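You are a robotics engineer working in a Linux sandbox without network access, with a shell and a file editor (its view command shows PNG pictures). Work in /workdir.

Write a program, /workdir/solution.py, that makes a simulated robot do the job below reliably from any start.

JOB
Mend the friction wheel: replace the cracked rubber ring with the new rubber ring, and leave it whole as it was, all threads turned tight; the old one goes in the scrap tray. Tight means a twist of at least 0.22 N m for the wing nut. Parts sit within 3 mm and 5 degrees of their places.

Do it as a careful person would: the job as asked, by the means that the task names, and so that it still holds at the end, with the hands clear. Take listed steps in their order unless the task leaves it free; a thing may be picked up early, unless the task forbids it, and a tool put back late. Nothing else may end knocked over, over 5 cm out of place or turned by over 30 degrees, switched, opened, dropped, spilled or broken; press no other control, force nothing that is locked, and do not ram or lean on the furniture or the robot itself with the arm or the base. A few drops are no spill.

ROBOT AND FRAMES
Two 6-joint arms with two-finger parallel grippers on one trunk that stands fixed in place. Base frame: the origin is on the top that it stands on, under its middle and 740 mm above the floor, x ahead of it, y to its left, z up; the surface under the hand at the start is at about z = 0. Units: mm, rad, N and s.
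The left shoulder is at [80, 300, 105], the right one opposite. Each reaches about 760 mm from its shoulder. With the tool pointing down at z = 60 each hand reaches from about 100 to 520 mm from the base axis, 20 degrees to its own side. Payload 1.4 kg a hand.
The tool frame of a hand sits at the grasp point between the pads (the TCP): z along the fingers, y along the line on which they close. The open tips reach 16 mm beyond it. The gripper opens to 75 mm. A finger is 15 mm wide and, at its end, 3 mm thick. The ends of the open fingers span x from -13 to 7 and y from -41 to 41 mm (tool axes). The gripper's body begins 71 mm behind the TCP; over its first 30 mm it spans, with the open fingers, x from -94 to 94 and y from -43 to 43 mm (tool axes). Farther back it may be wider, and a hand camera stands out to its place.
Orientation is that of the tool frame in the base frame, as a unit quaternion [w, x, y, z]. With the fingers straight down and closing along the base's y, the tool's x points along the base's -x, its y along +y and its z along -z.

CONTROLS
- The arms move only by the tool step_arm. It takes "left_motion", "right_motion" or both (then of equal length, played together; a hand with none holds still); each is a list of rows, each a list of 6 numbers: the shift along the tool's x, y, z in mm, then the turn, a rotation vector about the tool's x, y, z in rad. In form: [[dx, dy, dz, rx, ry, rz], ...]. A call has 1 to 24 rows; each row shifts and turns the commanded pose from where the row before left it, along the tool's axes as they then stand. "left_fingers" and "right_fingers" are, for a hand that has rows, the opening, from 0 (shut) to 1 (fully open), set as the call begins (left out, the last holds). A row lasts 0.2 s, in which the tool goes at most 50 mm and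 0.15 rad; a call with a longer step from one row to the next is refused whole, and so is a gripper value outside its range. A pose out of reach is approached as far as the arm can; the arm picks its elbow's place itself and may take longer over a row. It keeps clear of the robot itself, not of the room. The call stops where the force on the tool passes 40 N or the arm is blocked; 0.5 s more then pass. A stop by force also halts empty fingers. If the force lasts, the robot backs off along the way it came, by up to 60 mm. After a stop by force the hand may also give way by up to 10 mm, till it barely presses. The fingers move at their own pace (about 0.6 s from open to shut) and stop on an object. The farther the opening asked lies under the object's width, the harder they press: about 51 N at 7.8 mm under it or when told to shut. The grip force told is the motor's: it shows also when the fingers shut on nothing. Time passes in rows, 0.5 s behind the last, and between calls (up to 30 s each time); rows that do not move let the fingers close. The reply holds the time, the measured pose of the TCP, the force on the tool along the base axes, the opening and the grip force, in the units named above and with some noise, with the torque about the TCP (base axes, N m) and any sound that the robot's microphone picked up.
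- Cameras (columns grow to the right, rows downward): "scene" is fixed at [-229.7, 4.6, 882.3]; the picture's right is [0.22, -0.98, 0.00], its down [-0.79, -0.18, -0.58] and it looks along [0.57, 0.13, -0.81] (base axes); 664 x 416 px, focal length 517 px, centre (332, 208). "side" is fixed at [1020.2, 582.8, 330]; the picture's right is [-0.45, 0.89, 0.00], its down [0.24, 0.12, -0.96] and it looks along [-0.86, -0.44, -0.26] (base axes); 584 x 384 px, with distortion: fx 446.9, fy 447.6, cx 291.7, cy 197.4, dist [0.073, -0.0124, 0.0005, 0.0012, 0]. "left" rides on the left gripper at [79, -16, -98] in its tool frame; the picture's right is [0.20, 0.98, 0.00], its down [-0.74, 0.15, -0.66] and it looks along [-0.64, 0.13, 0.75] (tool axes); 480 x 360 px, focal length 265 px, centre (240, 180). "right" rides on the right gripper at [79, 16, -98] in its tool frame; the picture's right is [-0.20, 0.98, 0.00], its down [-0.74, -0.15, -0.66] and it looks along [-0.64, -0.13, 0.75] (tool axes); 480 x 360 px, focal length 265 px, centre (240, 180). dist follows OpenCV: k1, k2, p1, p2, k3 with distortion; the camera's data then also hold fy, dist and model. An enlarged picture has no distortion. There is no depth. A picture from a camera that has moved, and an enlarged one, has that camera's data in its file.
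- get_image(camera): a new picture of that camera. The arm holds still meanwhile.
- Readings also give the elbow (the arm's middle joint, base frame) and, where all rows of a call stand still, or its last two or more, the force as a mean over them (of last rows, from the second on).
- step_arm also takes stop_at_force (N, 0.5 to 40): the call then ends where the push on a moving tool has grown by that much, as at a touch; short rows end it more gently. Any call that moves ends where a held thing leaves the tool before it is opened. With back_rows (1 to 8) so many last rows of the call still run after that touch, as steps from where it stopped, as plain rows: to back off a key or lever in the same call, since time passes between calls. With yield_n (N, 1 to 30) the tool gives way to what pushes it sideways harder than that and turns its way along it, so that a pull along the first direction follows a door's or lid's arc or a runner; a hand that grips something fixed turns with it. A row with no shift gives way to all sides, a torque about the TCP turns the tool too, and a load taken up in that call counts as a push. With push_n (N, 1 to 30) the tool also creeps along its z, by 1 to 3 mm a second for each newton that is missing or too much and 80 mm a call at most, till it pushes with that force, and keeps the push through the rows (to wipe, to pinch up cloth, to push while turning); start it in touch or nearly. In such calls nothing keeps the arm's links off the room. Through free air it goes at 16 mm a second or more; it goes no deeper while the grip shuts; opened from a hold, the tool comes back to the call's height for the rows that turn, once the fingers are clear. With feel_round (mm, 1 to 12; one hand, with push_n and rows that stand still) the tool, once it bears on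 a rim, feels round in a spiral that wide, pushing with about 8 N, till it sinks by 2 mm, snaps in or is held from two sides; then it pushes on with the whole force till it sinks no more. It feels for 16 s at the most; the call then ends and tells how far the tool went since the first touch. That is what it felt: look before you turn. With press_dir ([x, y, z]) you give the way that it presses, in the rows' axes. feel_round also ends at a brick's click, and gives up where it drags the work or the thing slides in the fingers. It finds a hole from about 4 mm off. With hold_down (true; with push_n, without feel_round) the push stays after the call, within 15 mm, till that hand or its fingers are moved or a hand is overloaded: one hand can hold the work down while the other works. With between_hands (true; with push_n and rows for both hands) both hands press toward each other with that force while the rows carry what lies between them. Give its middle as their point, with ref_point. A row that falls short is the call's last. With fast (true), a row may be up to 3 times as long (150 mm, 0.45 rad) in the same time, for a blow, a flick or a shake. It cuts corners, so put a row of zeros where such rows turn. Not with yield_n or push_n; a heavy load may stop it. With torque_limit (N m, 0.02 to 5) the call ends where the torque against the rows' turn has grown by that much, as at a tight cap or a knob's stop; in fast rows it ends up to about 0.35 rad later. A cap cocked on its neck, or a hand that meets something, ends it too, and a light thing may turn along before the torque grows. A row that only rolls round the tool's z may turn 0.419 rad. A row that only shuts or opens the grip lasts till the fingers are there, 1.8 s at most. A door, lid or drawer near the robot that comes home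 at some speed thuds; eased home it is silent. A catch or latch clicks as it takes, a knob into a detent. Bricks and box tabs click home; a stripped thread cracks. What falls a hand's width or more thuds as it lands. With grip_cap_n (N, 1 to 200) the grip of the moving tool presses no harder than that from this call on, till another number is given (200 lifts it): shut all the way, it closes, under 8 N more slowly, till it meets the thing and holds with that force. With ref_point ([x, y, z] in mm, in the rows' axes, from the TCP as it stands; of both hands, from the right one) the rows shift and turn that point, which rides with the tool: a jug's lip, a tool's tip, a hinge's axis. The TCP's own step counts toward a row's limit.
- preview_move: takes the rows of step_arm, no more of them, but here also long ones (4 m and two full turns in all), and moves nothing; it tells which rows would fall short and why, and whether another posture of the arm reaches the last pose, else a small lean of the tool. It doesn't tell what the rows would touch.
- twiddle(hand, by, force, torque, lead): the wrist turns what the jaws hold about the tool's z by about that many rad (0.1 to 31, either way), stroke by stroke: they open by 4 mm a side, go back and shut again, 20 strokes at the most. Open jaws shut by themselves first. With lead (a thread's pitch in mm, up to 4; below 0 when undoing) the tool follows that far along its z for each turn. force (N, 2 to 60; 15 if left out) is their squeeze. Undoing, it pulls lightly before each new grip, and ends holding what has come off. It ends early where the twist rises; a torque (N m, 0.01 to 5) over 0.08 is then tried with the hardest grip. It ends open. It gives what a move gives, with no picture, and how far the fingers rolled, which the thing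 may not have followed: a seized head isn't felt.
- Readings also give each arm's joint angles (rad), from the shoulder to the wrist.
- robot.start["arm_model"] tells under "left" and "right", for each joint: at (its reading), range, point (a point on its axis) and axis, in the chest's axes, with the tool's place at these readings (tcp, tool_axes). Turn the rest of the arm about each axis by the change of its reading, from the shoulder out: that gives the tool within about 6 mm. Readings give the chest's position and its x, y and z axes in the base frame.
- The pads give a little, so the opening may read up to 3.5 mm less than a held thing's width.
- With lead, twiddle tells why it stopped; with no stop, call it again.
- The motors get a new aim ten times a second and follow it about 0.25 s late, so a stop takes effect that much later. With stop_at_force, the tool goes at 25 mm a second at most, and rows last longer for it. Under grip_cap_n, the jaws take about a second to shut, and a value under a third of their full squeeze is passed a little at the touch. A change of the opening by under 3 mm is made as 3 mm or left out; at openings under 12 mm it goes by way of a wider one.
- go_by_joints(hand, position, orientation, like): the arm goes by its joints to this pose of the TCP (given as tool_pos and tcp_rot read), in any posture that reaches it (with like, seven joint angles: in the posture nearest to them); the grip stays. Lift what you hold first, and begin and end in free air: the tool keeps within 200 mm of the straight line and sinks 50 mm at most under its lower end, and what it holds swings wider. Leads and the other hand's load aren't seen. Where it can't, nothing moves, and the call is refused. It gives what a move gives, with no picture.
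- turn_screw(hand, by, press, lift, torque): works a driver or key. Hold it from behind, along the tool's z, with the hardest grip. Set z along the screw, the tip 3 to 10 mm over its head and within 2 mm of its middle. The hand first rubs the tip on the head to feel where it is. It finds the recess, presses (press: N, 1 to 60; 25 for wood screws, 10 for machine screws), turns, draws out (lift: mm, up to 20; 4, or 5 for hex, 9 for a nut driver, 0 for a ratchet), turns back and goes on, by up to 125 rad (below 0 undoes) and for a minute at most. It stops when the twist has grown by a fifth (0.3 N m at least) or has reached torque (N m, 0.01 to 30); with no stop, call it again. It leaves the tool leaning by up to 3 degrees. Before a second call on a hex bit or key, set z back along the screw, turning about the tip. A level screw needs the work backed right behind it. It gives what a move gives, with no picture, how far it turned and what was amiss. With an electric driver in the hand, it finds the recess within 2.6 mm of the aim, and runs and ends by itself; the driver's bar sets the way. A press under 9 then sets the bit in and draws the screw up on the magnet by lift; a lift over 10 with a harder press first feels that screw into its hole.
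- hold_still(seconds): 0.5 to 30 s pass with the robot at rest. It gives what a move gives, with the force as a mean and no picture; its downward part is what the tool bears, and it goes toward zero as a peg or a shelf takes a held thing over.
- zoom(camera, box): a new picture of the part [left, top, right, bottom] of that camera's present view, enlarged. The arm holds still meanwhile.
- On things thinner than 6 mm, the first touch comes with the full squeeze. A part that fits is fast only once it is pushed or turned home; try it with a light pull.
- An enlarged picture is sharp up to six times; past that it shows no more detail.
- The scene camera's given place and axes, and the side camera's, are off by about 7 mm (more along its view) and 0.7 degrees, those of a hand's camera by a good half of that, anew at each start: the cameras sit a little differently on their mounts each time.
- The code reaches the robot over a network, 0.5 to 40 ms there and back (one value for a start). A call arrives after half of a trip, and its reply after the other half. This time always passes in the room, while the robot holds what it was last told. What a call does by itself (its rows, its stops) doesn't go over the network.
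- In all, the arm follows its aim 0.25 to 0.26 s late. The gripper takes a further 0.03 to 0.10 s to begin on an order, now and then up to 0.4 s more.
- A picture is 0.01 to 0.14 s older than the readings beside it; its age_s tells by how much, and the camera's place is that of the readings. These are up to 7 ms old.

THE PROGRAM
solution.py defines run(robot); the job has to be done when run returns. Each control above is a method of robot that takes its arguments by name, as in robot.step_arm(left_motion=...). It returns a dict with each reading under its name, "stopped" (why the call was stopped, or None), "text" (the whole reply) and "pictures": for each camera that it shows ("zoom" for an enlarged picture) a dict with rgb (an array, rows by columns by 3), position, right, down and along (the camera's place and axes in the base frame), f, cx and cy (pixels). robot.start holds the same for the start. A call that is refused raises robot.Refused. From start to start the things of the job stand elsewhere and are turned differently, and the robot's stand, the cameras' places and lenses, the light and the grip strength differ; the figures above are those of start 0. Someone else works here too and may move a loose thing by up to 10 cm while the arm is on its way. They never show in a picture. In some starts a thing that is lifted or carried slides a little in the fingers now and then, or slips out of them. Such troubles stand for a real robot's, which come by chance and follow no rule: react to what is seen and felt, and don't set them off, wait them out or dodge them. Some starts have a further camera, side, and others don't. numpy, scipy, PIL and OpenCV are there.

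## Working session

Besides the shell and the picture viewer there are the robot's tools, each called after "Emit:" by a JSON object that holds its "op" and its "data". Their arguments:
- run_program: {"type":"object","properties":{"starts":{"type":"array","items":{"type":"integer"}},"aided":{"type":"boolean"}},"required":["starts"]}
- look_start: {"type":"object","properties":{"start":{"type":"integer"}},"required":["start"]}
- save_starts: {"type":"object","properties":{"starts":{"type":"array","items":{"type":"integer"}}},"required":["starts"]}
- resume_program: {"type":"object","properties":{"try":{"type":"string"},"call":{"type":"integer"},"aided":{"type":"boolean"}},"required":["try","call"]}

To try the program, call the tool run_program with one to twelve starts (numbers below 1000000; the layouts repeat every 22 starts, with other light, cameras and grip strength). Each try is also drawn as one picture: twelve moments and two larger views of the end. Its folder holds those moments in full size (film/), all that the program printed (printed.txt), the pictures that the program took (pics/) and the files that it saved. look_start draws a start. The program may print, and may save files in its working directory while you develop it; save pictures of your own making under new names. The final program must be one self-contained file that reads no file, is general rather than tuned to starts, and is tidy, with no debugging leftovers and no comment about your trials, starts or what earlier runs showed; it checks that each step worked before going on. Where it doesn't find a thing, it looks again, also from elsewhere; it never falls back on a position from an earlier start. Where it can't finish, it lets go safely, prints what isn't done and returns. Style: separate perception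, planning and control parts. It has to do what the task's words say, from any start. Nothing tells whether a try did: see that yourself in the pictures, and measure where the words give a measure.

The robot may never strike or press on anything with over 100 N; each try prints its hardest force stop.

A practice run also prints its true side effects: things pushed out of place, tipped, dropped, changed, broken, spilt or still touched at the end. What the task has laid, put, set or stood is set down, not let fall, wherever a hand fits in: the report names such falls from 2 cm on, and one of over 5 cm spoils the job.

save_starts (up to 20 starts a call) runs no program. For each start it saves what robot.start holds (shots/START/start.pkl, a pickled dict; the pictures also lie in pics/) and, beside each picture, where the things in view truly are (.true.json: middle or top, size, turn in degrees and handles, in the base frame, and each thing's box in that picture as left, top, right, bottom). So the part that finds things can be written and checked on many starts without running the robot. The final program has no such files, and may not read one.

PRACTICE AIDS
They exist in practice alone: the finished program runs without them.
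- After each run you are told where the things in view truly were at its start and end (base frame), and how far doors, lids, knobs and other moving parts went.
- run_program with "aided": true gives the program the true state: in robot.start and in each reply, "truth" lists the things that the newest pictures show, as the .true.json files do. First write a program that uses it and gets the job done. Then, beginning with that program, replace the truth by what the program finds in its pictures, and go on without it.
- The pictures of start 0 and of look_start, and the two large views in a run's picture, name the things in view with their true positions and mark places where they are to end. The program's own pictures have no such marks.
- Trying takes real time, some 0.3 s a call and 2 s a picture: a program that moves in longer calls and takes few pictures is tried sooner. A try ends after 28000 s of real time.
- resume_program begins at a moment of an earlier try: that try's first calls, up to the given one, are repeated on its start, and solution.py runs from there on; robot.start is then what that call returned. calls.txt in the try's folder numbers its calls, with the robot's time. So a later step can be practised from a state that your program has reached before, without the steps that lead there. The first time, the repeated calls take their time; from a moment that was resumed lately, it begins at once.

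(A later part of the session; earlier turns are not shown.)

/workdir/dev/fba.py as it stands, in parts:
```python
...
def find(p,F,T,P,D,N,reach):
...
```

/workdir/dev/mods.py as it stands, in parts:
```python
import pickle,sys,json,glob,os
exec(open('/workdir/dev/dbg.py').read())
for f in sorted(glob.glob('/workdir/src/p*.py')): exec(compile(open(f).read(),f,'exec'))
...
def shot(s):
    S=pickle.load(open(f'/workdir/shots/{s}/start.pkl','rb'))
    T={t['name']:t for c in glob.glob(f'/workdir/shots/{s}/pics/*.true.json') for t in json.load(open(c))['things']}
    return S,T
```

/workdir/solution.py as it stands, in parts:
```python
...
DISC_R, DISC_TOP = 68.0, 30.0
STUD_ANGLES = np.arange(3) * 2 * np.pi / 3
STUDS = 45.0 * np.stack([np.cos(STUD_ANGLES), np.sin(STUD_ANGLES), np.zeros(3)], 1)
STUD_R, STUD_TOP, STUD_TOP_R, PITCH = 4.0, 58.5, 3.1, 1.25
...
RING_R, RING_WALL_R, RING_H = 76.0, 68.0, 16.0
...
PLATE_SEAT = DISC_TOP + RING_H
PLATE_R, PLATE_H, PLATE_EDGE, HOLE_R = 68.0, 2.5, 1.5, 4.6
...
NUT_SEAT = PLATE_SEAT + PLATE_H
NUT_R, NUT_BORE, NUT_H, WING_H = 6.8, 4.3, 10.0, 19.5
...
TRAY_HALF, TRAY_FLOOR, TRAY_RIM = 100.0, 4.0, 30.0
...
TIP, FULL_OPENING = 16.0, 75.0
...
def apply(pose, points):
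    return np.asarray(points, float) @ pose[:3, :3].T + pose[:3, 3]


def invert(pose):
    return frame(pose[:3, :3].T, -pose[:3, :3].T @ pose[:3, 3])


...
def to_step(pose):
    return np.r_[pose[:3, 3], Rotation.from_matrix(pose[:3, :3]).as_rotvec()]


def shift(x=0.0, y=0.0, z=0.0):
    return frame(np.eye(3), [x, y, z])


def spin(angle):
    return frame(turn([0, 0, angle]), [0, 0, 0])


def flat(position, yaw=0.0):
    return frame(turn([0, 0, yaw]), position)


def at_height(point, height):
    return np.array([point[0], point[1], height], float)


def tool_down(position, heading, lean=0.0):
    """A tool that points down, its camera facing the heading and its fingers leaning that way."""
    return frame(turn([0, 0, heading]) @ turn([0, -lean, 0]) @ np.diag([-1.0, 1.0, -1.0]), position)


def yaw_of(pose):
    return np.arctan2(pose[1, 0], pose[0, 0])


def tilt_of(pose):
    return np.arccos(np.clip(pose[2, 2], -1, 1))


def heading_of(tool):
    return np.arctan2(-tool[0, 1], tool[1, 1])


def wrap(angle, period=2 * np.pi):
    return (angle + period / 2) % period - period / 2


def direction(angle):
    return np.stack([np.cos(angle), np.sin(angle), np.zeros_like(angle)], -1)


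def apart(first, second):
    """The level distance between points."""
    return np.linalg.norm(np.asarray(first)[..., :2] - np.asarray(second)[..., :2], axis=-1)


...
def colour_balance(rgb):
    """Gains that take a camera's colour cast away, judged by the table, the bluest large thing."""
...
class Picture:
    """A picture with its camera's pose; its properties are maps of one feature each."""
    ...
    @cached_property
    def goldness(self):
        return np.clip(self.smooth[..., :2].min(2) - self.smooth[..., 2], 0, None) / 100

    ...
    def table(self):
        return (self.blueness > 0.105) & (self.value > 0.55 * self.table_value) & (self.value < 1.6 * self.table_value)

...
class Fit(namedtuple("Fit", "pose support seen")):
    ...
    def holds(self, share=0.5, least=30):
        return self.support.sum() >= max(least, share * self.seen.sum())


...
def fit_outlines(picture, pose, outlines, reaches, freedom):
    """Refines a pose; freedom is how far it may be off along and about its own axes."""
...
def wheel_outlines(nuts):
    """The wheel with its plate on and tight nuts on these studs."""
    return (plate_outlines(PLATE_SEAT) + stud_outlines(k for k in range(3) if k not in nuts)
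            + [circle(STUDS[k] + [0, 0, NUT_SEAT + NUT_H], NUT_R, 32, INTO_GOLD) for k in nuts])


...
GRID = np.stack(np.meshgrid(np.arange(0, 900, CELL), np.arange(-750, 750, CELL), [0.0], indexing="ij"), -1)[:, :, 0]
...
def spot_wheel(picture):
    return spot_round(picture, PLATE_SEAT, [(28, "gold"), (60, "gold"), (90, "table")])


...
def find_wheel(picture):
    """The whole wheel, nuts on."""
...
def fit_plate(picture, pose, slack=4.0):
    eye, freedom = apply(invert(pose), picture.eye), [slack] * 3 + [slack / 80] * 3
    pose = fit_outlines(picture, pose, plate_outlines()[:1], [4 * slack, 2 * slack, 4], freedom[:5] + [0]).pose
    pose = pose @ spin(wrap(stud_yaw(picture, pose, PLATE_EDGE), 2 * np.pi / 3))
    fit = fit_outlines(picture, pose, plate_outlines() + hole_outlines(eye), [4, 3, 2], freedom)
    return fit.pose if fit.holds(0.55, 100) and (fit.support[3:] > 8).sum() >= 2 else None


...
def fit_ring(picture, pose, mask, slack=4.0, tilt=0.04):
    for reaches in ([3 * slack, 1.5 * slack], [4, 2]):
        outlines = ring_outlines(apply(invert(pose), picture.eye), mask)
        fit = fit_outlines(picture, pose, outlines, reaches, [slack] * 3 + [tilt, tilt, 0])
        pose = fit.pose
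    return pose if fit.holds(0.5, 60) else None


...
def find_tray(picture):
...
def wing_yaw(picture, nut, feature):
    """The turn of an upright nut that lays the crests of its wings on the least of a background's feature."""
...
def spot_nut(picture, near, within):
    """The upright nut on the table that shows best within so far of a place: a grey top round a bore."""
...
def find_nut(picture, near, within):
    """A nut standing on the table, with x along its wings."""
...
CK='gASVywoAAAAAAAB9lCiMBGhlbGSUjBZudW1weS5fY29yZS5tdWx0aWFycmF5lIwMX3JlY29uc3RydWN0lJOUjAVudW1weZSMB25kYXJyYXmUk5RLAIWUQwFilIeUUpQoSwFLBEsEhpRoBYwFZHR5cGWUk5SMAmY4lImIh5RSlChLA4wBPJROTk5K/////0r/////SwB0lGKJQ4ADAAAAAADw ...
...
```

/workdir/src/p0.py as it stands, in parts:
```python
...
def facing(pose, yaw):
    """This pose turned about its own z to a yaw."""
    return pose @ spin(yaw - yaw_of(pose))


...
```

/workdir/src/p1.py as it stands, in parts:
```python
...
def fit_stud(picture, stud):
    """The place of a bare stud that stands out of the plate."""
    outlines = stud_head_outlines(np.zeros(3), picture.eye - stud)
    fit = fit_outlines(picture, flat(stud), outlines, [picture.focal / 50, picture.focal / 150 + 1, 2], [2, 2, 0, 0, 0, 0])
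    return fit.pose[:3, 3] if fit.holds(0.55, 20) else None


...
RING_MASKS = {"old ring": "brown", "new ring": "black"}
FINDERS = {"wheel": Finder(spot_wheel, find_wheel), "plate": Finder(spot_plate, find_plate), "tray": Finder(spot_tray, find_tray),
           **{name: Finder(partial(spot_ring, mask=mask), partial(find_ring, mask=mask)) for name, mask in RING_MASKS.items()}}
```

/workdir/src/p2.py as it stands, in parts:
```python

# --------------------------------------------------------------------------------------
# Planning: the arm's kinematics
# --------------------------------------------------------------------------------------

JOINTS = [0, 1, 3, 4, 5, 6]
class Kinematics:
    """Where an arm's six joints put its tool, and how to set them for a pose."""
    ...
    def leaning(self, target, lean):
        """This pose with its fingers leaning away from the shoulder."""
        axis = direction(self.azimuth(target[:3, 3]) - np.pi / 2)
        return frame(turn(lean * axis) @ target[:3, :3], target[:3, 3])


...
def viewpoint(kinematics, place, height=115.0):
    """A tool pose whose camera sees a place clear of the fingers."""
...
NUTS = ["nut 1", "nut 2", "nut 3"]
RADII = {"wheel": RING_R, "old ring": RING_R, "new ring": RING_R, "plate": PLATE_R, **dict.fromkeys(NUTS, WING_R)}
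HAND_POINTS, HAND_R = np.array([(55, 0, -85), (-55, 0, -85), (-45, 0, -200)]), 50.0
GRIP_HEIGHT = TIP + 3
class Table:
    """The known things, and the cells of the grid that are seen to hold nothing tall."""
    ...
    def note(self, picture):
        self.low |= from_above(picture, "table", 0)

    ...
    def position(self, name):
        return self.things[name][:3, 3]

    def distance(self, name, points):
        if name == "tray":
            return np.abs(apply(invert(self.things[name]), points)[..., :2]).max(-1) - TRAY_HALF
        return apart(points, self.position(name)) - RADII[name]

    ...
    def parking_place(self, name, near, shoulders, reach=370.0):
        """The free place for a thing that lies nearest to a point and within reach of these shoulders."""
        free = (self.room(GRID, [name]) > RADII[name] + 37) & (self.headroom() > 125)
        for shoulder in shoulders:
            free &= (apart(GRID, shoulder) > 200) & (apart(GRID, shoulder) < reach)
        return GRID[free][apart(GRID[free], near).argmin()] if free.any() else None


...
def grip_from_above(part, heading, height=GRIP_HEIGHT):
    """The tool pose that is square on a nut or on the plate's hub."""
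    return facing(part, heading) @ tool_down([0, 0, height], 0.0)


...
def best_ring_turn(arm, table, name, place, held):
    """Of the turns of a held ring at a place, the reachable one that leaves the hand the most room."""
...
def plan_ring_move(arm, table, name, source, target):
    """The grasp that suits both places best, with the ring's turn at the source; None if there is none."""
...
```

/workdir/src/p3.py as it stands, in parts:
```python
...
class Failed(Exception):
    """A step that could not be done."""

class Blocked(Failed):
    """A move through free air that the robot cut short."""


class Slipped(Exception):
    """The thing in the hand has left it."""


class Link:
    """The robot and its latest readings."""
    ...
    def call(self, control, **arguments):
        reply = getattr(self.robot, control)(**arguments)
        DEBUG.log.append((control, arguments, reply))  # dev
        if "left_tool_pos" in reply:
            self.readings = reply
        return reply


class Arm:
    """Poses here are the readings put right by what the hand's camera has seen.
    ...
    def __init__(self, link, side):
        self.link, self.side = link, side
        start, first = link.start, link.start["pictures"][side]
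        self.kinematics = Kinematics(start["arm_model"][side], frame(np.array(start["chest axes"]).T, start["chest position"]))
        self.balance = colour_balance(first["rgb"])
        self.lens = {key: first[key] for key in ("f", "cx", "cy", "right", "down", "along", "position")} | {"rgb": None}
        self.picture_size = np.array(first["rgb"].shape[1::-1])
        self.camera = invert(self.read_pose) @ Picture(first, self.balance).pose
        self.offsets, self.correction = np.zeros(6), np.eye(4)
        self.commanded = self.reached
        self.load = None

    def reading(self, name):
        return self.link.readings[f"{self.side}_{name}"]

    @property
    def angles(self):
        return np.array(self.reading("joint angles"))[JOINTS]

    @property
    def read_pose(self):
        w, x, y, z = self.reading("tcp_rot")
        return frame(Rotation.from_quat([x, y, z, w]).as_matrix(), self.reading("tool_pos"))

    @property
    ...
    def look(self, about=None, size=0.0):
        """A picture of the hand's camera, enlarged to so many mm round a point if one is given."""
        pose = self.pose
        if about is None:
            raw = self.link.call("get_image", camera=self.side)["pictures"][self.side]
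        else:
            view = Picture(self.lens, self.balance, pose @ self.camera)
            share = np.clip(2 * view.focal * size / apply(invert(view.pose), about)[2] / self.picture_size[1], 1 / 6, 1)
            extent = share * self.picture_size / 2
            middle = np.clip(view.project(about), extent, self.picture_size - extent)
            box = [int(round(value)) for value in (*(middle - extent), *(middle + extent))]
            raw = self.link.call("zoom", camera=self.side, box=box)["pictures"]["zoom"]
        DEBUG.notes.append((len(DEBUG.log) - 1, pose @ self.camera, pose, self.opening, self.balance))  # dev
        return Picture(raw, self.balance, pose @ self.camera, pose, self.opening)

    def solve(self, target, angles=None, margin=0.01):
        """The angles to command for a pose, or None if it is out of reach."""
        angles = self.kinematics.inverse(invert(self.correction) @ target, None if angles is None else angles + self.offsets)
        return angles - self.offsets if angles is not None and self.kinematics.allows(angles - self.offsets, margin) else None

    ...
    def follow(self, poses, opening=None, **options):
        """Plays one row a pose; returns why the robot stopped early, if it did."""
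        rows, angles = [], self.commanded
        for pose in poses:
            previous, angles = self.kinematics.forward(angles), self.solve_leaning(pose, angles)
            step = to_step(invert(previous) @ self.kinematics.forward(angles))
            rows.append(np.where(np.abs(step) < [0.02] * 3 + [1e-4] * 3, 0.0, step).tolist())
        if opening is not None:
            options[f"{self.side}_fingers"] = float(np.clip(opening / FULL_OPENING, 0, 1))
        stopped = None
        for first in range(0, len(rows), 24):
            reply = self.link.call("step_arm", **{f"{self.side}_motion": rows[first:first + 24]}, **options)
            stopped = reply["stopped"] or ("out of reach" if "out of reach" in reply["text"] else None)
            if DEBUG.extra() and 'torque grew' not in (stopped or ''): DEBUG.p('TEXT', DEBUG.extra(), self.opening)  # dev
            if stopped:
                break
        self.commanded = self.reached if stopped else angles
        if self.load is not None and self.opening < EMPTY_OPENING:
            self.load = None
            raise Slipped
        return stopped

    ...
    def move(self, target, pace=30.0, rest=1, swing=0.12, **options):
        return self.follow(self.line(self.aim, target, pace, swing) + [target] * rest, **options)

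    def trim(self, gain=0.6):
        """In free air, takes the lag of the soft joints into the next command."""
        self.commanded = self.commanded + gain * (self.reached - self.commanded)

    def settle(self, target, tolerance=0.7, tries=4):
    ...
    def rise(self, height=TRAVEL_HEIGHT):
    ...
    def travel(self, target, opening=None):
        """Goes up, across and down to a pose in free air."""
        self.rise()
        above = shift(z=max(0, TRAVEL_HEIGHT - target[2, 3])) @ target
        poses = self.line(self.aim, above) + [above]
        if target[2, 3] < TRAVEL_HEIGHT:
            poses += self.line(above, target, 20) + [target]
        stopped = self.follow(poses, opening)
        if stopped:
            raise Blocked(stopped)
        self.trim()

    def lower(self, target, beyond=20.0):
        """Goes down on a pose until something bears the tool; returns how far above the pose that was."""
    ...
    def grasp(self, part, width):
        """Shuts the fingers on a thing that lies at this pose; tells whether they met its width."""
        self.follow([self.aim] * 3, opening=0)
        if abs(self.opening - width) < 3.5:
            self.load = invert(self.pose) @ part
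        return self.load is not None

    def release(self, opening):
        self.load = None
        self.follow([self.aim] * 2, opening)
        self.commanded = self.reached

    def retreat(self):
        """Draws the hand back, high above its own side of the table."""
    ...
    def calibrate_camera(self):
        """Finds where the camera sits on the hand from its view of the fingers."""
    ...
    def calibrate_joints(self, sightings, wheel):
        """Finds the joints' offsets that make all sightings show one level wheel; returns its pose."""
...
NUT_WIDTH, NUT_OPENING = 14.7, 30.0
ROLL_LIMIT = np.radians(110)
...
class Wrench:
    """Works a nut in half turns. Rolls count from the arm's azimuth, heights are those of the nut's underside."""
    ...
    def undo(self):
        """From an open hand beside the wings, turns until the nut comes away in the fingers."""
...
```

```bash
cd /workdir && python3 - <<'E'
s=open('/workdir/src/p3.py').read()
s=s.replace('''class Blocked(Failed):
    """A move through free air that the robot cut short."""


class Slipped(Exception):
    """The thing in the hand has left it."""
''','''class Missed(Exception):
    """A step that went amiss and is worth another look and try."""
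''')
s=s.replace('''            self.load = None
            raise Slipped''','''            self.load = None
            raise Missed("a part slipped out of the fingers")''')
s=s.replace("raise Blocked(stopped)",'raise Missed(f"the arm was held up: {stopped}")')
s=s.replace('''            raise Slipped
''','''            raise Missed("the fingers found no nut on the stud")
''')
s=s.replace('''        """Shuts the fingers on a thing that lies at this pose; tells whether they met its width."""
        self.follow([self.aim] * 3, opening=0)
        if abs(self.opening - width) < 3.5:
            self.load = invert(self.pose) @ part
        return self.load is not None
''','''        """Shuts the fingers on a thing of this width that lies at this pose."""
        opening = self.opening
        self.follow([self.aim] * 3, opening=0)
        if abs(self.opening - width) > 3.5:
            self.release(opening)
            raise Missed("the fingers didn't meet the part")
        self.load = invert(self.pose) @ part
''')
s=s.replace('''    def release(self, opening):''','''    def holding_at(self, pose):
        """The tool pose that puts the load at this pose."""
        return pose @ invert(self.load)

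    def refit_load(self, fit, picture):
        seen = fit(picture, self.pose @ self.load)
        DEBUG.p('refit', None if seen is None else to_step(invert(self.pose @ self.load) @ seen) * [1, 1, 1, 57, 57, 57])  # dev
        if seen is not None:
            self.load = invert(self.pose) @ seen

    def release(self, opening):''')
open('/workdir/src/p3.py','w').write(s)
E
cat > src/p4.py <<'E'

# --------------------------------------------------------------------------------------
# The job
# --------------------------------------------------------------------------------------

# Offsets to try in turn when a part comes to rest on a stud instead of going over it.
NEAR_MISSES = [np.zeros(3)] + [radius * direction(angle) for radius in (1.6, 3.0) for angle in np.radians([0, 180, 60, 240, 120, 300])]
RING_OPENING, HUB_WIDTH, HUB_OPENING = 34.0, 26.5, 45.0


class Job:
    def __init__(self, robot):
        self.link, self.table = Link(robot), Table()
        self.arm, self.helper = Arm(self.link, "left"), Arm(self.link, "right")
        self.scene_balance = colour_balance(robot.start["pictures"]["scene"]["rgb"])
        self.first_scene = Picture(robot.start["pictures"]["scene"], self.scene_balance)
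        self.studs, self.wing_rolls = {}, {}

    @property
    def wheel(self):
        return self.table.things["wheel"]

    def steps(self):
        return [("find the wheel", self.get_ready), ("find the new ring and the tray", self.survey),
                *[(f"take off {nut}", partial(self.take_off_nut, nut)) for nut in NUTS],
                ("take off the clamp plate", self.take_off_plate),
                ("lay the cracked ring in the scrap tray", self.scrap_old_ring),
                ("seat the new ring", self.seat_new_ring),
                ("put the clamp plate back", self.seat_plate),
                *[(f"screw {nut} back on", partial(self.screw_on_nut, nut)) for nut in NUTS],
                *[(f"check that {nut} is tight", partial(self.retighten_nut, nut)) for nut in NUTS],
                ("check the mended wheel", self.inspect)]

    # Looking

    def look(self, arm):
        picture = arm.look()
        if arm is self.arm:
            self.table.note(picture)
        return picture

    def scene(self):
        return Picture(self.link.call("get_image", camera="scene")["pictures"]["scene"], self.scene_balance)

    def viewpoints(self, arm, name):
        """Where to look for a thing: where it last was, where the scene camera spots it, then all round."""
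        if name in self.table.things:
            yield viewpoint(arm.kinematics, self.table.position(name))
        for take_picture in (lambda: self.first_scene, self.scene)[name in self.table.things:]:
            spot = FINDERS[name].spot(take_picture())
            if spot.score > 0.06:
                yield viewpoint(arm.kinematics, spot.position[:3])
        yield from lookouts(arm.kinematics)

    def locate(self, arm, name):
        """Finds a thing with a hand's camera."""
        finder = FINDERS[name]
        for view in self.viewpoints(arm, name):
            arm.travel(view, FULL_OPENING)
            picture = self.look(arm)
            spot = finder.spot(picture)
            better = viewpoint(arm.kinematics, spot.position[:3])
            if spot.score > 0.1 and apart(better[:3, 3], view[:3, 3]) > 35:
                arm.travel(better)
                picture = self.look(arm)
            pose = finder.find(picture)
            DEBUG.p('locate', name, '%.2f' % spot.score, DEBUG.desc(pose), DEBUG.truth(name))  # dev
            if pose is not None:
                self.table.place(name, pose)
                return pose
        raise Missed(f"the {name} is nowhere to be seen")

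    def locate_nut(self, name):
        """Finds a nut that stands on the table, at its place or near it."""
        arm, place = self.arm, self.table.position(name)
        others = [self.table.position(other) for other in NUTS if other != name and other in self.table.things]
        for roll in (0.0, 1.2, -1.2):
            heading = arm.azimuth(place) + roll
            arm.travel(grip_from_above(flat(place), heading, 55), NUT_OPENING)
            nut = find_nut(arm.look(place + [0, 0, NUT_H], 35), place, 20, others)
            DEBUG.p('locate', name, DEBUG.desc(nut), DEBUG.nut(arm))  # dev
            if nut is not None:
                self.table.place(name, nut)
                return nut
            arm.travel(grip_from_above(flat(place + 30 * direction(heading)), heading, 130), FULL_OPENING)
            spot = spot_nut(self.look(arm), self.table.position(name), 130, others)
            DEBUG.p('spot', name, spot)  # dev
            if spot.score > 0.15:
                place = spot.position
        raise Missed(f"{name} is nowhere to be seen")

    # Getting ready

    def get_ready(self):
        """Chooses the arm that is nearer to the wheel and calibrates it on views of the wheel."""
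        spot = spot_wheel(self.first_scene)
        if spot.score < 0.1:
            self.arm.retreat()
            self.helper.retreat()
            spot = spot_wheel(self.scene())
        self.arm, self.helper = sorted((self.arm, self.helper), key=lambda arm: apart(arm.kinematics.shoulder, spot.position))
        arm, sightings = self.arm, []
        self.helper.retreat()
        arm.calibrate_camera()
        wheel = self.locate(arm, "wheel")
        centre = wheel[:3, 3]
        for roll, height, lean in ((0, 105, 0), (0.9, 102, 0), (1.7, 102, 0), (0, 115, 0.3), (-0.9, 102, 0), (-1.7, 102, 0)):
            arm.move(tool_down(centre + [0, 0, height], arm.azimuth(centre) + roll, lean), rest=2, opening=30)
            picture = arm.look(centre + [0, 0, NUT_SEAT], 85)
            seen = find_wheel(picture)
            DEBUG.p('wheel', DEBUG.desc(seen))  # dev
            if seen is not None:
                seen = facing(seen, yaw_of(wheel) + wrap(yaw_of(seen) - yaw_of(wheel), 2 * np.pi / 3))
                sightings.append((arm.reached, invert(picture.pose) @ seen))
        if len(sightings) < 4:
            raise Missed("the wheel shows too poorly")
        self.table = Table()
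        self.table.place("wheel", arm.calibrate_joints(sightings, wheel))

    def survey(self):
        self.table.note(self.first_scene)
        self.locate(self.arm, "tray")
        for view in lookouts(self.arm.kinematics):
            self.arm.travel(view, FULL_OPENING)
            self.look(self.arm)
        self.locate(self.arm, "new ring")

    # Setting things down

    def park(self, arm, name, opening, shoulders, reach=370.0):
        """Sets the thing in a hand down on a free part of the table."""
        held = arm.pose @ arm.load
        place = self.table.parking_place(name, held[:3, 3], shoulders, reach)
        if place is None:
            raise Failed(f"there is no room on the table for the {name}")
        pose = flat(place, yaw_of(held) + arm.azimuth(place) - heading_of(arm.pose))
        self.table.place(name, pose)
        arm.travel(shift(z=18) @ arm.holding_at(pose))
        gap = arm.lower(arm.holding_at(pose))
        DEBUG.state(arm, 'park %s gap %.1f' % (name, gap), name=name)  # dev
        if abs(gap) > 10:
            self.table.low &= self.table.distance(name, GRID) > 0
            raise Missed(f"the {name} didn't come to rest on the table")
        self.table.place(name, shift(z=gap) @ pose)
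        arm.release(opening)

    # Taking the wheel apart

    def take_off_nut(self, name):
        arm = self.arm
        if arm.load is None:
            self.unscrew(name)
        arm.rise()
        arm.refit_load(fit_held_nut, arm.look(apply(arm.pose, [0, 0, 12]), 20))
        self.park(arm, name, NUT_OPENING, [arm.kinematics.shoulder])
        self.locate_nut(name)

    def unscrew(self, name):
        arm, index = self.arm, NUTS.index(name)
        stud = apply(self.wheel, STUDS[index])
        arm.travel(Wrench(arm, stud, NUT_SEAT).grip(0.0, 30), NUT_OPENING)
        picture = arm.look(apply(self.wheel, [0, 0, NUT_SEAT]), 85)
        fit = fit_outlines(picture, self.wheel, wheel_outlines(range(index, 3)), [8, 4, 2], [3, 3, 3, 0.01, 0.01, 0.01])
        self.studs[name] = apply(fit.pose, STUDS[index]) if fit.holds() else stud
        DEBUG.p('stud', fit.support, fit.seen, self.studs[name] - stud)  # dev
        wrench = Wrench(arm, self.studs[name], NUT_SEAT)
        nut = flat(wrench.stud + [0, 0, NUT_SEAT])
        for _ in range(2):
            yaw = wing_yaw(arm.look(apply(nut, [0, 0, NUT_H]), 25), nut, "goldness")
            DEBUG.p('wings', np.degrees(yaw))  # dev
            roll = wrap(yaw - wrench.azimuth + 0.3, np.pi) - 0.3
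            arm.move(wrench.grip(roll, 24))
            arm.trim()
        arm.move(wrench.grip(roll), pace=8)
        arm.settle(wrench.grip(roll), 1.5)
        wrench.undo()
        DEBUG.state(arm, 'off at %.1f' % wrench.height, name=name)  # dev

    def pick_plate(self, plate):
        arm = self.arm
        grip = grip_from_above(plate, arm.azimuth(plate[:3, 3]), PLATE_H + GRIP_HEIGHT)
        arm.travel(shift(z=25) @ grip, HUB_OPENING)
        if plate[2, 3] < PLATE_SEAT / 2:
            plate = fit_plate(arm.look(), plate)
            if plate is None:
                raise Missed("the plate isn't where it was")
            grip = grip_from_above(plate, heading_of(grip), PLATE_H + GRIP_HEIGHT)
        arm.move(grip, pace=10)
        arm.settle(grip, 1.0)
        arm.grasp(plate, HUB_WIDTH)
        arm.move(shift(z=28) @ grip, pace=6, rest=0)
        arm.rise()
        DEBUG.state(arm, 'plate up', name='plate')  # dev

    def take_off_plate(self):
        arm = self.arm
        if arm.load is None:
            self.pick_plate(self.wheel @ shift(z=PLATE_SEAT))
        arm.refit_load(fit_plate, arm.look())
        self.park(arm, "plate", HUB_OPENING, [arm.kinematics.shoulder])
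        self.locate(arm, "plate")
        self.table.place("old ring", self.wheel @ shift(z=DISC_TOP))

    # The rings

    def pick_ring(self, arm, name, ring, target):
        """Takes a ring by its wall, in a grasp that suits the target; tells whether there is one."""
        plan = plan_ring_move(arm, self.table, name, ring, target)
        if plan is None:
            return False
        held, ring = plan
        DEBUG.p('plan', name, DEBUG.plan, 'roll %.0f' % np.degrees(wrap(yaw_of(ring) - arm.azimuth(ring[:3, 3]))))  # dev
        arm.travel(shift(z=35) @ ring @ invert(held), RING_OPENING)
        seen = fit_ring(arm.look(), ring, RING_MASKS[name])
        DEBUG.p('close', DEBUG.desc(seen), DEBUG.truth(name))  # dev
        if seen is None:
            raise Missed(f"the {name} isn't where it was")
        ring = facing(seen, yaw_of(ring))
        grip = ring @ invert(held)
        arm.move(grip, pace=10)
        arm.settle(grip, 1.2)
        arm.grasp(ring, RING_H)
        away = at_height(ring[:3, 3] - self.wheel[:3, 3], 0)
        if ring[2, 3] < DISC_TOP / 2 and np.linalg.norm(away) < 2 * RING_R + 8:
            grip = shift(*away * ((2 * RING_R + 8) / np.linalg.norm(away) - 1)) @ shift(z=6) @ grip
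            arm.move(grip, pace=6)
        arm.move(shift(z=35) @ grip, pace=8, rest=0)
        DEBUG.state(arm, 'ring up', name=name)  # dev
        return True

    def hold_ring_over(self, arm, name, place):
        """Brings the ring in the hand over a place; returns the ring's pose there and the picture."""
        put = best_ring_turn(arm, self.table, name, place, arm.load).pose
        if put is None:
            raise Failed(f"the arm can't bring the {name} to its place")
        arm.travel(shift(z=40) @ arm.holding_at(put))
        picture = arm.look()
        arm.refit_load(partial(fit_ring, mask=RING_MASKS[name]), picture)
        return put, picture

    def put_ring(self, arm, name, put):
        arm.settle(shift(z=34) @ arm.holding_at(put), 1.0)
        gap = arm.lower(arm.holding_at(put))
        DEBUG.state(arm, 'put %s gap %.1f' % (name, gap), name=name)  # dev
        if abs(gap) > 10:
            raise Missed(f"the {name} didn't go down into its place")
        self.table.place(name, shift(z=gap) @ put)
        arm.release(RING_H + 12)
        arm.rise()

    def scrap_old_ring(self):
        arm, name = self.arm, "old ring"
        if arm.load is None:
            self.locate(arm, "tray")
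            if not self.pick_ring(arm, name, self.table.things[name], self.table.things["tray"] @ shift(z=TRAY_FLOOR)):
                raise Failed("the tray is out of reach")
        for _ in range(3):
            expected = self.table.position("tray")
            put, picture = self.hold_ring_over(arm, name, self.table.things["tray"] @ shift(z=TRAY_FLOOR))
            tray = find_tray(picture)
            DEBUG.p('tray', DEBUG.desc(tray), DEBUG.truth('tray'))  # dev
            if tray is None:
                tray = self.locate(arm, "tray")
            self.table.place("tray", tray)
            if apart(tray[:3, 3], expected) < 15 and apart(arm.position, tray[:3, 3]) < RING_R + 15:
                break
        else:
            raise Missed("the tray isn't where it was")
        self.put_ring(arm, name, shift(*(tray[:3, 3] - expected)) @ put)

    def seat_new_ring(self):
        arm, name, seat = self.arm, "new ring", self.wheel @ shift(z=DISC_TOP)
        if arm.load is None and not self.pick_ring(arm, name, self.locate(arm, name), seat):
            raise Failed("the new ring is out of reach")
        self.put_ring(arm, name, self.hold_ring_over(arm, name, seat)[0])
        arm.travel(viewpoint(arm.kinematics, seat[:3, 3]), FULL_OPENING)
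        seen = fit_ring(arm.look(), seat, RING_MASKS[name])
        DEBUG.p('seated', None if seen is None else to_step(invert(seat) @ seen), DEBUG.truth(name))  # dev
        if seen is None or apart(seen[:3, 3], seat[:3, 3]) > 3.5 or tilt_of(seen) > 0.06:
            raise Missed("the new ring doesn't sit true")

    # Putting the wheel together

    def seat_plate(self):
        arm = self.arm
        if arm.load is None:
            self.pick_plate(self.locate(arm, "plate"))
        for offset in NEAR_MISSES:
            seats = [shift(*offset) @ self.wheel @ shift(z=PLATE_SEAT) @ spin(angle) for angle in STUD_ANGLES]
            seat = min(seats, key=lambda seat: abs(wrap(heading_of(arm.holding_at(seat)) - arm.azimuth(seat[:3, 3]))))
            (arm.move if offset.any() else arm.travel)(shift(z=24) @ arm.holding_at(seat))
            arm.refit_load(fit_plate, arm.look())
            arm.settle(shift(z=18) @ arm.holding_at(seat))
            gap = arm.lower(arm.holding_at(seat))
            DEBUG.state(arm, 'plate gap %.1f' % gap, name='plate')  # dev
            if abs(gap) < 4:
                self.table.place("plate", seat)
                arm.release(HUB_OPENING)
                return
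        raise Missed("the plate doesn't go over the studs")

    def pick_nut(self, name):
        arm, nut = self.arm, self.locate_nut(name)
        azimuth = arm.azimuth(nut[:3, 3])
        arm.move(grip_from_above(nut, azimuth + wrap(yaw_of(nut) - azimuth, np.pi), GRIP_HEIGHT + 24))
        arm.trim()
        nut = find_nut(arm.look(apply(nut, [0, 0, NUT_H]), 25), nut[:3, 3], 8)
        DEBUG.p('close', DEBUG.desc(nut), DEBUG.nut(arm))  # dev
        if nut is None:
            raise Missed(f"{name} isn't where it was")
        nut = facing(nut, heading_of(arm.aim) + wrap(yaw_of(nut) - heading_of(arm.aim), np.pi))
        grip = grip_from_above(nut, yaw_of(nut))
        arm.move(grip, pace=8)
        arm.settle(grip)
        arm.grasp(nut, NUT_WIDTH)

    def start_nut(self, name):
        """Sets the nut in the hand on its stud and turns it until a pull shows that the thread has caught."""
        arm, stud = self.arm, self.studs[name]
        azimuth = arm.azimuth(stud)

        def holding(place, height, roll):
            return arm.holding_at(flat(place + [0, 0, height], azimuth + roll))

        arm.travel(holding(stud, STUD_TOP + 26, ROLL_LIMIT))
        for offset in NEAR_MISSES:
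            arm.refit_load(fit_held_nut, arm.look(apply(arm.pose, [0, 0, 12]), 20))
            place = stud
            for _ in range(2):
                arm.settle(holding(place + offset, STUD_TOP + 26, ROLL_LIMIT), 1.0, 2)
                seen = fit_stud(arm.look(place + [0, 0, STUD_TOP], 30), place)
                DEBUG.p('stud', None if seen is None else seen - stud)  # dev
                place = place if seen is None else seen
            place = place + offset
            arm.move(holding(place, STUD_TOP + 5, ROLL_LIMIT), pace=10)
            arm.settle(holding(place, STUD_TOP + 4, ROLL_LIMIT), 0.6)
            gap = arm.lower(holding(place, STUD_TOP, ROLL_LIMIT))
            DEBUG.state(arm, 'nut gap %.1f' % gap, place + [0, 0, STUD_TOP + GRIP_HEIGHT], name=name)  # dev
            arm.move(holding(place, STUD_TOP + gap - 8, -np.pi / 2), swing=0.14, rest=0)
            rest = arm.position[2]
            arm.move(shift(z=18) @ arm.aim)
            DEBUG.state(arm, 'pull %.1f' % (arm.position[2] - rest), place + [0, 0, STUD_TOP + GRIP_HEIGHT], name=name)  # dev
            if arm.position[2] < rest + 3:
                arm.load = None
                return
            arm.move(holding(stud, STUD_TOP + 26, -np.pi / 2), rest=0)
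            arm.move(holding(stud, STUD_TOP + 26, ROLL_LIMIT))
        raise Missed(f"{name} doesn't take the thread")

    def screw_on_nut(self, name):
        arm = self.arm
        if arm.load is None:
            self.pick_nut(name)
        self.start_nut(name)
        del self.table.things[name]
        turned = self.tighten(name, Wrench(arm, self.studs[name], STUD_TOP - 2.8))
        if turned < 4 * 2 * np.pi:
            raise Failed(f"{name} jams before it is down")

    def tighten(self, name, wrench):
        turned = wrench.tighten()
        DEBUG.state(self.arm, 'tight after %.2f turns' % (turned / 2 / np.pi), name=name)  # dev
        self.wing_rolls[name] = wrap(wrench.roll - 0.35, np.pi) + 0.35
        self.arm.release(NUT_OPENING)
        self.arm.rise()
        return turned

    def retighten_nut(self, name):
        wrench = Wrench(self.arm, self.studs[name], NUT_SEAT)
        self.arm.travel(wrench.grip(self.wing_rolls[name], 24), NUT_OPENING)
        self.arm.move(wrench.grip(self.wing_rolls[name]), pace=8)
        self.arm.settle(wrench.grip(self.wing_rolls[name]), 1.5)
        self.tighten(name, wrench)

    def inspect(self):
        self.arm.travel(viewpoint(self.arm.kinematics, self.wheel[:3, 3]), FULL_OPENING)
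        fit = fit_outlines(self.arm.look(), self.wheel, wheel_outlines(range(3)), [6, 3, 2], [3, 3, 3, 0.02, 0.02, 0.02])
        DEBUG.p('inspect', fit.support, fit.seen, to_step(invert(self.wheel) @ fit.pose))  # dev
        if not fit.holds() or fit.support[3:].min() < 8:
            raise Failed("the wheel doesn't look whole")

    def let_go(self):
        """Sets down what a hand still holds, and draws the hands back."""
        for arm in (self.arm, self.helper):
            if arm.load is not None:
                arm.lower(shift(z=-(arm.pose @ arm.load)[2, 3]) @ arm.pose)
            arm.release(max(arm.opening, min(arm.opening + 15, HUB_OPENING)))
            arm.retreat()


def attempt(step, tries=5):
    for left in reversed(range(tries)):
        try:
            return step()
        except Missed as miss:
            DEBUG.p('MISSED', miss)  # dev
            if not left:
                raise Failed(str(miss))


def run(robot):
    job = Job(robot)
    steps = job.steps()
    steps = DEBUG.begin(job, steps)  # dev
    try:
        while steps:
            DEBUG.step(job, steps)  # dev
            attempt(steps[0][1])
            steps.pop(0)
    except (Failed, robot.Refused) as failure:
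        print(f"Stopped, as {failure}. Not done: {'; '.join(name for name, _ in steps)}.")
        DEBUG.p('FAILED', failure)  # dev
    try:
        attempt(job.let_go)
    except (Failed, robot.Refused) as failure:
        print(f"The hands are not clear, as {failure}.")
E
python3 - <<'E'
s=open('/workdir/src/p2.py').read()
s=s.replace('''

# --------------------------------------------------------------------------------------
# Planning: room''','''

def lookouts(kinematics):
    """Tool poses near the shoulder that between them look over the arm's part of the table."""
    inwards = -np.sign(kinematics.shoulder[1])
    return [tool_down(kinematics.shoulder + 200 * direction(inwards * azimuth) + [0, 0, 170], inwards * (azimuth + roll), 0.15)
            for azimuth, roll in ((-0.1, -0.8), (0.0, 0.0), (0.6, 0.0), (0.8, 0.5))]


# --------------------------------------------------------------------------------------
# Planning: room''')
open('/workdir/src/p2.py','w').write(s)
E
cat > dev/dbg.py <<'E'
import pickle as _pk, time as _tm, traceback as _tb
np.set_printoptions(precision=1,suppress=True,linewidth=200)
class DEBUG:
    log=[];notes=[];fit=None;out=None;link=None;plan=None;CK=None;stop=None;only=None
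    NAMES={'plate':'clamp plate','wheel':'clamp plate','old ring':'cracked rubber ring','new ring':'new rubber ring','tray':'scrap tray'}
    @staticmethod
    def p(*a):
        if DEBUG.out is None: DEBUG.out=open('out.txt','w')
        t=DEBUG.link.readings['t'] if DEBUG.link else 0
        print(f'[{len(DEBUG.log)-1} {t:.0f}s]',*a,file=DEBUG.out,flush=True)
    @staticmethod
    def things(name):
        for _,_,r in DEBUG.log[::-1]:
            if r.get('truth'): return [([int(v) for v in t['centre']],t['yaw'],t['tilt']) for t in r['truth'] if t['name']==name]
        return []
    @staticmethod
    def truth(name): return DEBUG.things(DEBUG.NAMES[name])
    @staticmethod
    def nut(arm):
        n=DEBUG.things('wing nut')
        return min(n,key=lambda t:np.linalg.norm(np.array(t[0])-arm.position)) if n else None
    @staticmethod
    def desc(T): return None if T is None else f'{T[:3,3]} yaw %.0f tilt %.1f'%tuple(np.degrees([yaw_of(T),tilt_of(T)]))
    @staticmethod
    def state(arm,tag,ref=np.zeros(3),name='nut',quiet=False):
        DEBUG.p(('  ~' if quiet else '')+tag,'STOP' if arm.link.readings['stopped'] else '','o',arm.opening,'F',arm.force,'T',arm.twist,'p',arm.position-ref,'h %.0f'%np.degrees(wrap(heading_of(arm.pose)-arm.azimuth(arm.position))),DEBUG.nut(arm) if name.startswith('nut') else DEBUG.truth(name))
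    @staticmethod
    def extra():
        return [l for l in DEBUG.link.readings['text'].split('\n') if not (l.split(':')[0].startswith(('left_','right_','chest')) or l.startswith('t:') or 'joints allow' in l)]
    @staticmethod
    def save():
        _pk.dump(DEBUG.log,open('log.pkl','wb'));_pk.dump(DEBUG.notes,open('notes.pkl','wb'))
    @staticmethod
    def dump(job):
        arm=lambda a:{k:v for k,v in a.__dict__.items() if k not in('link','kinematics')}|{'kin':dict(a.kinematics.__dict__)}
        return dict(arm=arm(job.arm),helper=arm(job.helper),table=dict(job.table.__dict__),rest={k:v for k,v in job.__dict__.items() if k not in('arm','helper','table','link','first_scene')})
    @staticmethod
    def begin(job,steps):
        DEBUG.link=job.link
        if DEBUG.CK: steps=[s for s in job.steps()][-DEBUG.CK['left']:]
        return steps
    @staticmethod
    def step(job,steps):
        DEBUG.p('=====',steps[0][0],'(ck %d)'%len(steps))
        _pk.dump(DEBUG.dump(job)|{'left':len(steps)},open('ck_%d.pkl'%len(steps),'wb'))
        if DEBUG.stop and steps[0][0].startswith(DEBUG.stop): raise SystemExit
E
cat > dev/tail.py <<'E'

_run=run
def run(robot):
    t=_tm.time();DEBUG.log.append(('start',{},robot.start))
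    if DEBUG.CK:
        import base64,zlib
        ck=DEBUG.CK=_pk.loads(zlib.decompress(base64.b64decode(DEBUG.CK)))
        def init(job,robot):
            job.link=Link(robot);job.link.call('hold_still',seconds=0.5);job.__dict__.update(ck['rest'])
            job.table=Table();job.table.__dict__.update(ck['table'])
            for k in('arm','helper'):
                a=Arm.__new__(Arm);kin=Kinematics.__new__(Kinematics);kin.__dict__.update(ck[k].pop('kin'));a.__dict__.update(ck[k]);a.kinematics=kin;a.link=job.link;setattr(job,k,a)
            job.first_scene=job.scene()
        Job.__init__=init
    try: _run(robot)
    except SystemExit: pass
    except Exception: DEBUG.p('CRASH',_tb.format_exc())
    finally: DEBUG.p('real',_tm.time()-t);DEBUG.save()
E
cat > dev/b.py <<'E'
#!/usr/bin/env python3
# b.py [ck=path] [stop=prefix] [patch=file] | final
import sys,zlib,base64,py_compile
a=dict(x.split('=',1) if '=' in x else (x,'') for x in sys.argv[1:])
R=lambda f:open('/workdir/'+f).read()
parts=[R(f'src/p{k}.py') for k in range(5)]
if 'final' in a:
    import re
    s='\n'.join(parts)
    s=''.join(l for l in s.splitlines(True) if not l.rstrip().endswith('# dev'))
    s=re.sub(r'\n{4,}','\n\n\n',s)
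else:
    s=parts[0]+R('dev/dbg.py')+''.join(parts[1:])+R('dev/tail.py')
    if 'ck' in a: s+='DEBUG.CK=%r\n'%base64.b64encode(zlib.compress(open(a['ck'],'rb').read())).decode()
    if 'stop' in a: s+='DEBUG.stop=%r\n'%a['stop']
    if 'patch' in a: s+=R(a['patch'])
open('/workdir/solution.py','w').write(s);py_compile.compile('/workdir/solution.py',doraise=True)
E
chmod +x dev/b.py; sed -i 's/^exec(open(.\/workdir\/dev\/dbg.py.).read())/import numpy as np\nexec(open("\/workdir\/dev\/dbg.py").read())/' dev/mods.py
python3 - <<'E'
s=open('/workdir/src/p3.py').read()
s=s.replace('''    @property
    def force(self):  # dev''','''    @property  # dev
    def force(self):  # dev''')
open('/workdir/src/p3.py','w').write(s)
E
cd dev; cat > t_plan.py <<'E'
from mods import *
import time
for s in range(22):
    S,T=shot(s)
    class R: start=S
    c=lambda n:at_height(T[n]['centre'],0)
    arm=Arm(Link(R),'left' if c('clamp plate')[1]>0 else 'right');tb=Table()
    lf=T['leaflet'];loc=np.abs(apply(invert(flat(c('leaflet'),np.radians(lf['yaw']))),GRID))
    tb.low=~((loc[...,0]<210)&(loc[...,1]<97))&(apart(GRID,[0,0])>70)&(apart(GRID,[60,300])>90)&(apart(GRID,[60,-300])>90)
    W=flat(c('clamp plate'),np.radians(T['clamp plate']['yaw']));tb.place('wheel',W);tb.place('tray',flat(c('scrap tray'),np.radians(T['scrap tray']['yaw'])));tb.place('new ring',flat(c('new rubber ring')))
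    out=[]
    for k,n in enumerate(NUTS+['plate']):
        p=tb.parking_place(n,apply(W,STUDS[k]) if k<3 else W[:3,3],[arm.kinematics.shoulder]);out.append(None if p is None else int(apart(p,W[:3,3])))
        if p is not None: tb.place(n,flat(p))
    t=time.time()
    a=plan_ring_move(arm,tb,'old ring',W@shift(z=30),tb.things['tray']@shift(z=4));pa=a and DEBUG.plan
    b=plan_ring_move(arm,tb,'new ring',tb.things['new ring'],W@shift(z=30));pb=b and DEBUG.plan
    def lean(v):
        for l in np.arange(0,0.9,0.05):
            if arm.solve(arm.kinematics.leaning(v,l)) is not None: return round(l,2)
    print(s,out,pa,pb,'%.1fs'%(time.time()-t),[lean(viewpoint(arm.kinematics,tb.position(n))) for n in('wheel','tray','new ring')],[lean(v) for v in lookouts(arm.kinematics)],lean(tool_down(arm.kinematics.shoulder+[200,0,260],0,.6)))
E
python3 t_plan.py 2>&1 | sed 's/np.float64//g'
```

```text
0 [131, 133, 132, 361] (0.0, 1, 0, 0) (0.55, 1, 2, 0) 3.6s [(0.0), (0.0), (0.0)] [(0.0), (0.0), (0.0), (0.0)] 0.0
1 [132, 131, 182, 266] (0.0, 1, 2, 5) (0.0, 1, 0, 2) 0.3s [(0.0), (0.0), (0.0)] [(0.0), (0.0), (0.0), (0.0)] 0.0
2 [131, 133, 174, 297] (0.0, 1, 0, 2) (0.0, 1, 2, 0) 0.1s [(0.0), (0.0), (0.0)] [(0.0), (0.0), (0.0), (0.0)] 0.0
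3 [131, 132, 131, 245] (0.3, 1, 2, 3) (0.0, 1, 5, 2) 1.5s [(0.0), (0.0), (0.0)] [(0.0), (0.0), (0.0), (0.0)] 0.0
4 [131, 132, 131, 245] (0.65, -1, 2, 2) (0.0, 1, 0, 2) 4.8s [(0.0), (0.0), (0.0)] [(0.0), (0.0), (0.0), (0.0)] 0.0
5 [131, 133, 131, 247] (0.3, -1, 2, 2) (0.0, 1, 0, 3) 1.2s [(0.0), (0.0), (0.0)] [(0.0), (0.0), (0.0), (0.0)] 0.0
6 [131, 132, 131, 183] (0.45, -1, 2, 2) (0.0, 1, 9, 2) 3.0s [(0.0), (0.0), (0.0)] [(0.0), (0.0), (0.0), (0.0)] 0.0
7 [132, 134, 131, 248] (0.15, 1, 2, 2) (0.0, 1, 0, 2) 0.5s [(0.0), (0.0), (0.0)] [(0.0), (0.0), (0.0), (0.0)] 0.0
8 [132, 132, 131, 245] (0.55, -1, 2, 2) (0.0, -1, 0, 2) 2.6s [(0.0), (0.0), (0.0)] [(0.0), (0.0), (0.0), (0.0)] 0.0
9 [131, 132, 175, 249] (0.65, -1, 2, 2) (0.0, 1, 2, 2) 3.8s [(0.0), (0.0), (0.0)] [(0.0), (0.0), (0.0), (0.0)] 0.0
10 [131, 133, 131, 247] (0.3, 1, 3, 3) (0.0, 1, 0, 3) 1.5s [(0.0), (0.0), (0.0)] [(0.0), (0.0), (0.0), (0.0)] 0.0
11 [131, 131, 249, 314] (0.15, 1, 0, 5) (0.0, 1, 1, 0) 1.1s [(0.0), (0.0), (0.0)] [(0.0), (0.0), (0.0), (0.0)] 0.0
12 [131, 133, 131, 241] (0.3, -1, 2, 3) (0.0, 1, 0, 3) 1.4s [(0.0), (0.0), (0.0)] [(0.0), (0.0), (0.0), (0.0)] 0.0
13 [131, 133, 229, 330] (0.0, 1, 0, 3) (0.0, 1, 3, 0) 0.2s [(0.0), (0.0), (0.0)] [(0.0), (0.0), (0.0), (0.0)] 0.0
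14 [132, 133, 131, 248] (0.3, 1, 0, 3) (0.0, 1, 0, 0) 1.2s [(0.0), (0.0), (0.0)] [(0.0), (0.0), (0.0), (0.0)] 0.0
15 [131, 133, 133, 247] (0.0, 1, 0, 10) (0.0, 1, 0, 0) 0.4s [(0.0), (0.0), (0.0)] [(0.0), (0.0), (0.0), (0.0)] 0.0
16 [131, 132, 131, 183] (0.3, -1, 2, 3) (0.0, 1, 0, 2) 1.3s [(0.0), (0.0), (0.0)] [(0.0), (0.0), (0.0), (0.0)] 0.0
17 [131, 131, 132, 248] (0.15, 1, 2, 0) (0.0, 1, 0, 2) 0.4s [(0.0), (0.0), (0.0)] [(0.0), (0.0), (0.0), (0.0)] 0.0
18 [131, 134, 132, 198] (0.15, 1, 0, 7) (0.0, 1, 0, 0) 1.3s [(0.0), (0.0), (0.0)] [(0.0), (0.0), (0.0), (0.0)] 0.0
19 [131, 133, 131, 244] (0.0, 1, 0, 14) (0.0, 1, 0, 0) 1.2s [(0.0), (0.0), (0.0)] [(0.0), (0.0), (0.0), (0.0)] 0.0
20 [131, 135, 132, 198] (0.0, 1, 0, 5) (0.45, 1, 2, 0) 2.7s [(0.0), (0.0), (0.0)] [(0.0), (0.0), (0.0), (0.0)] 0.0
21 [131, 131, 132, 181] (0.0, 1, 0, 2) (0.15, 1, 3, 0) 0.8s [(0.0), (0.0), (0.0)] [(0.0), (0.0), (0.0), (0.0)] 0.0
```

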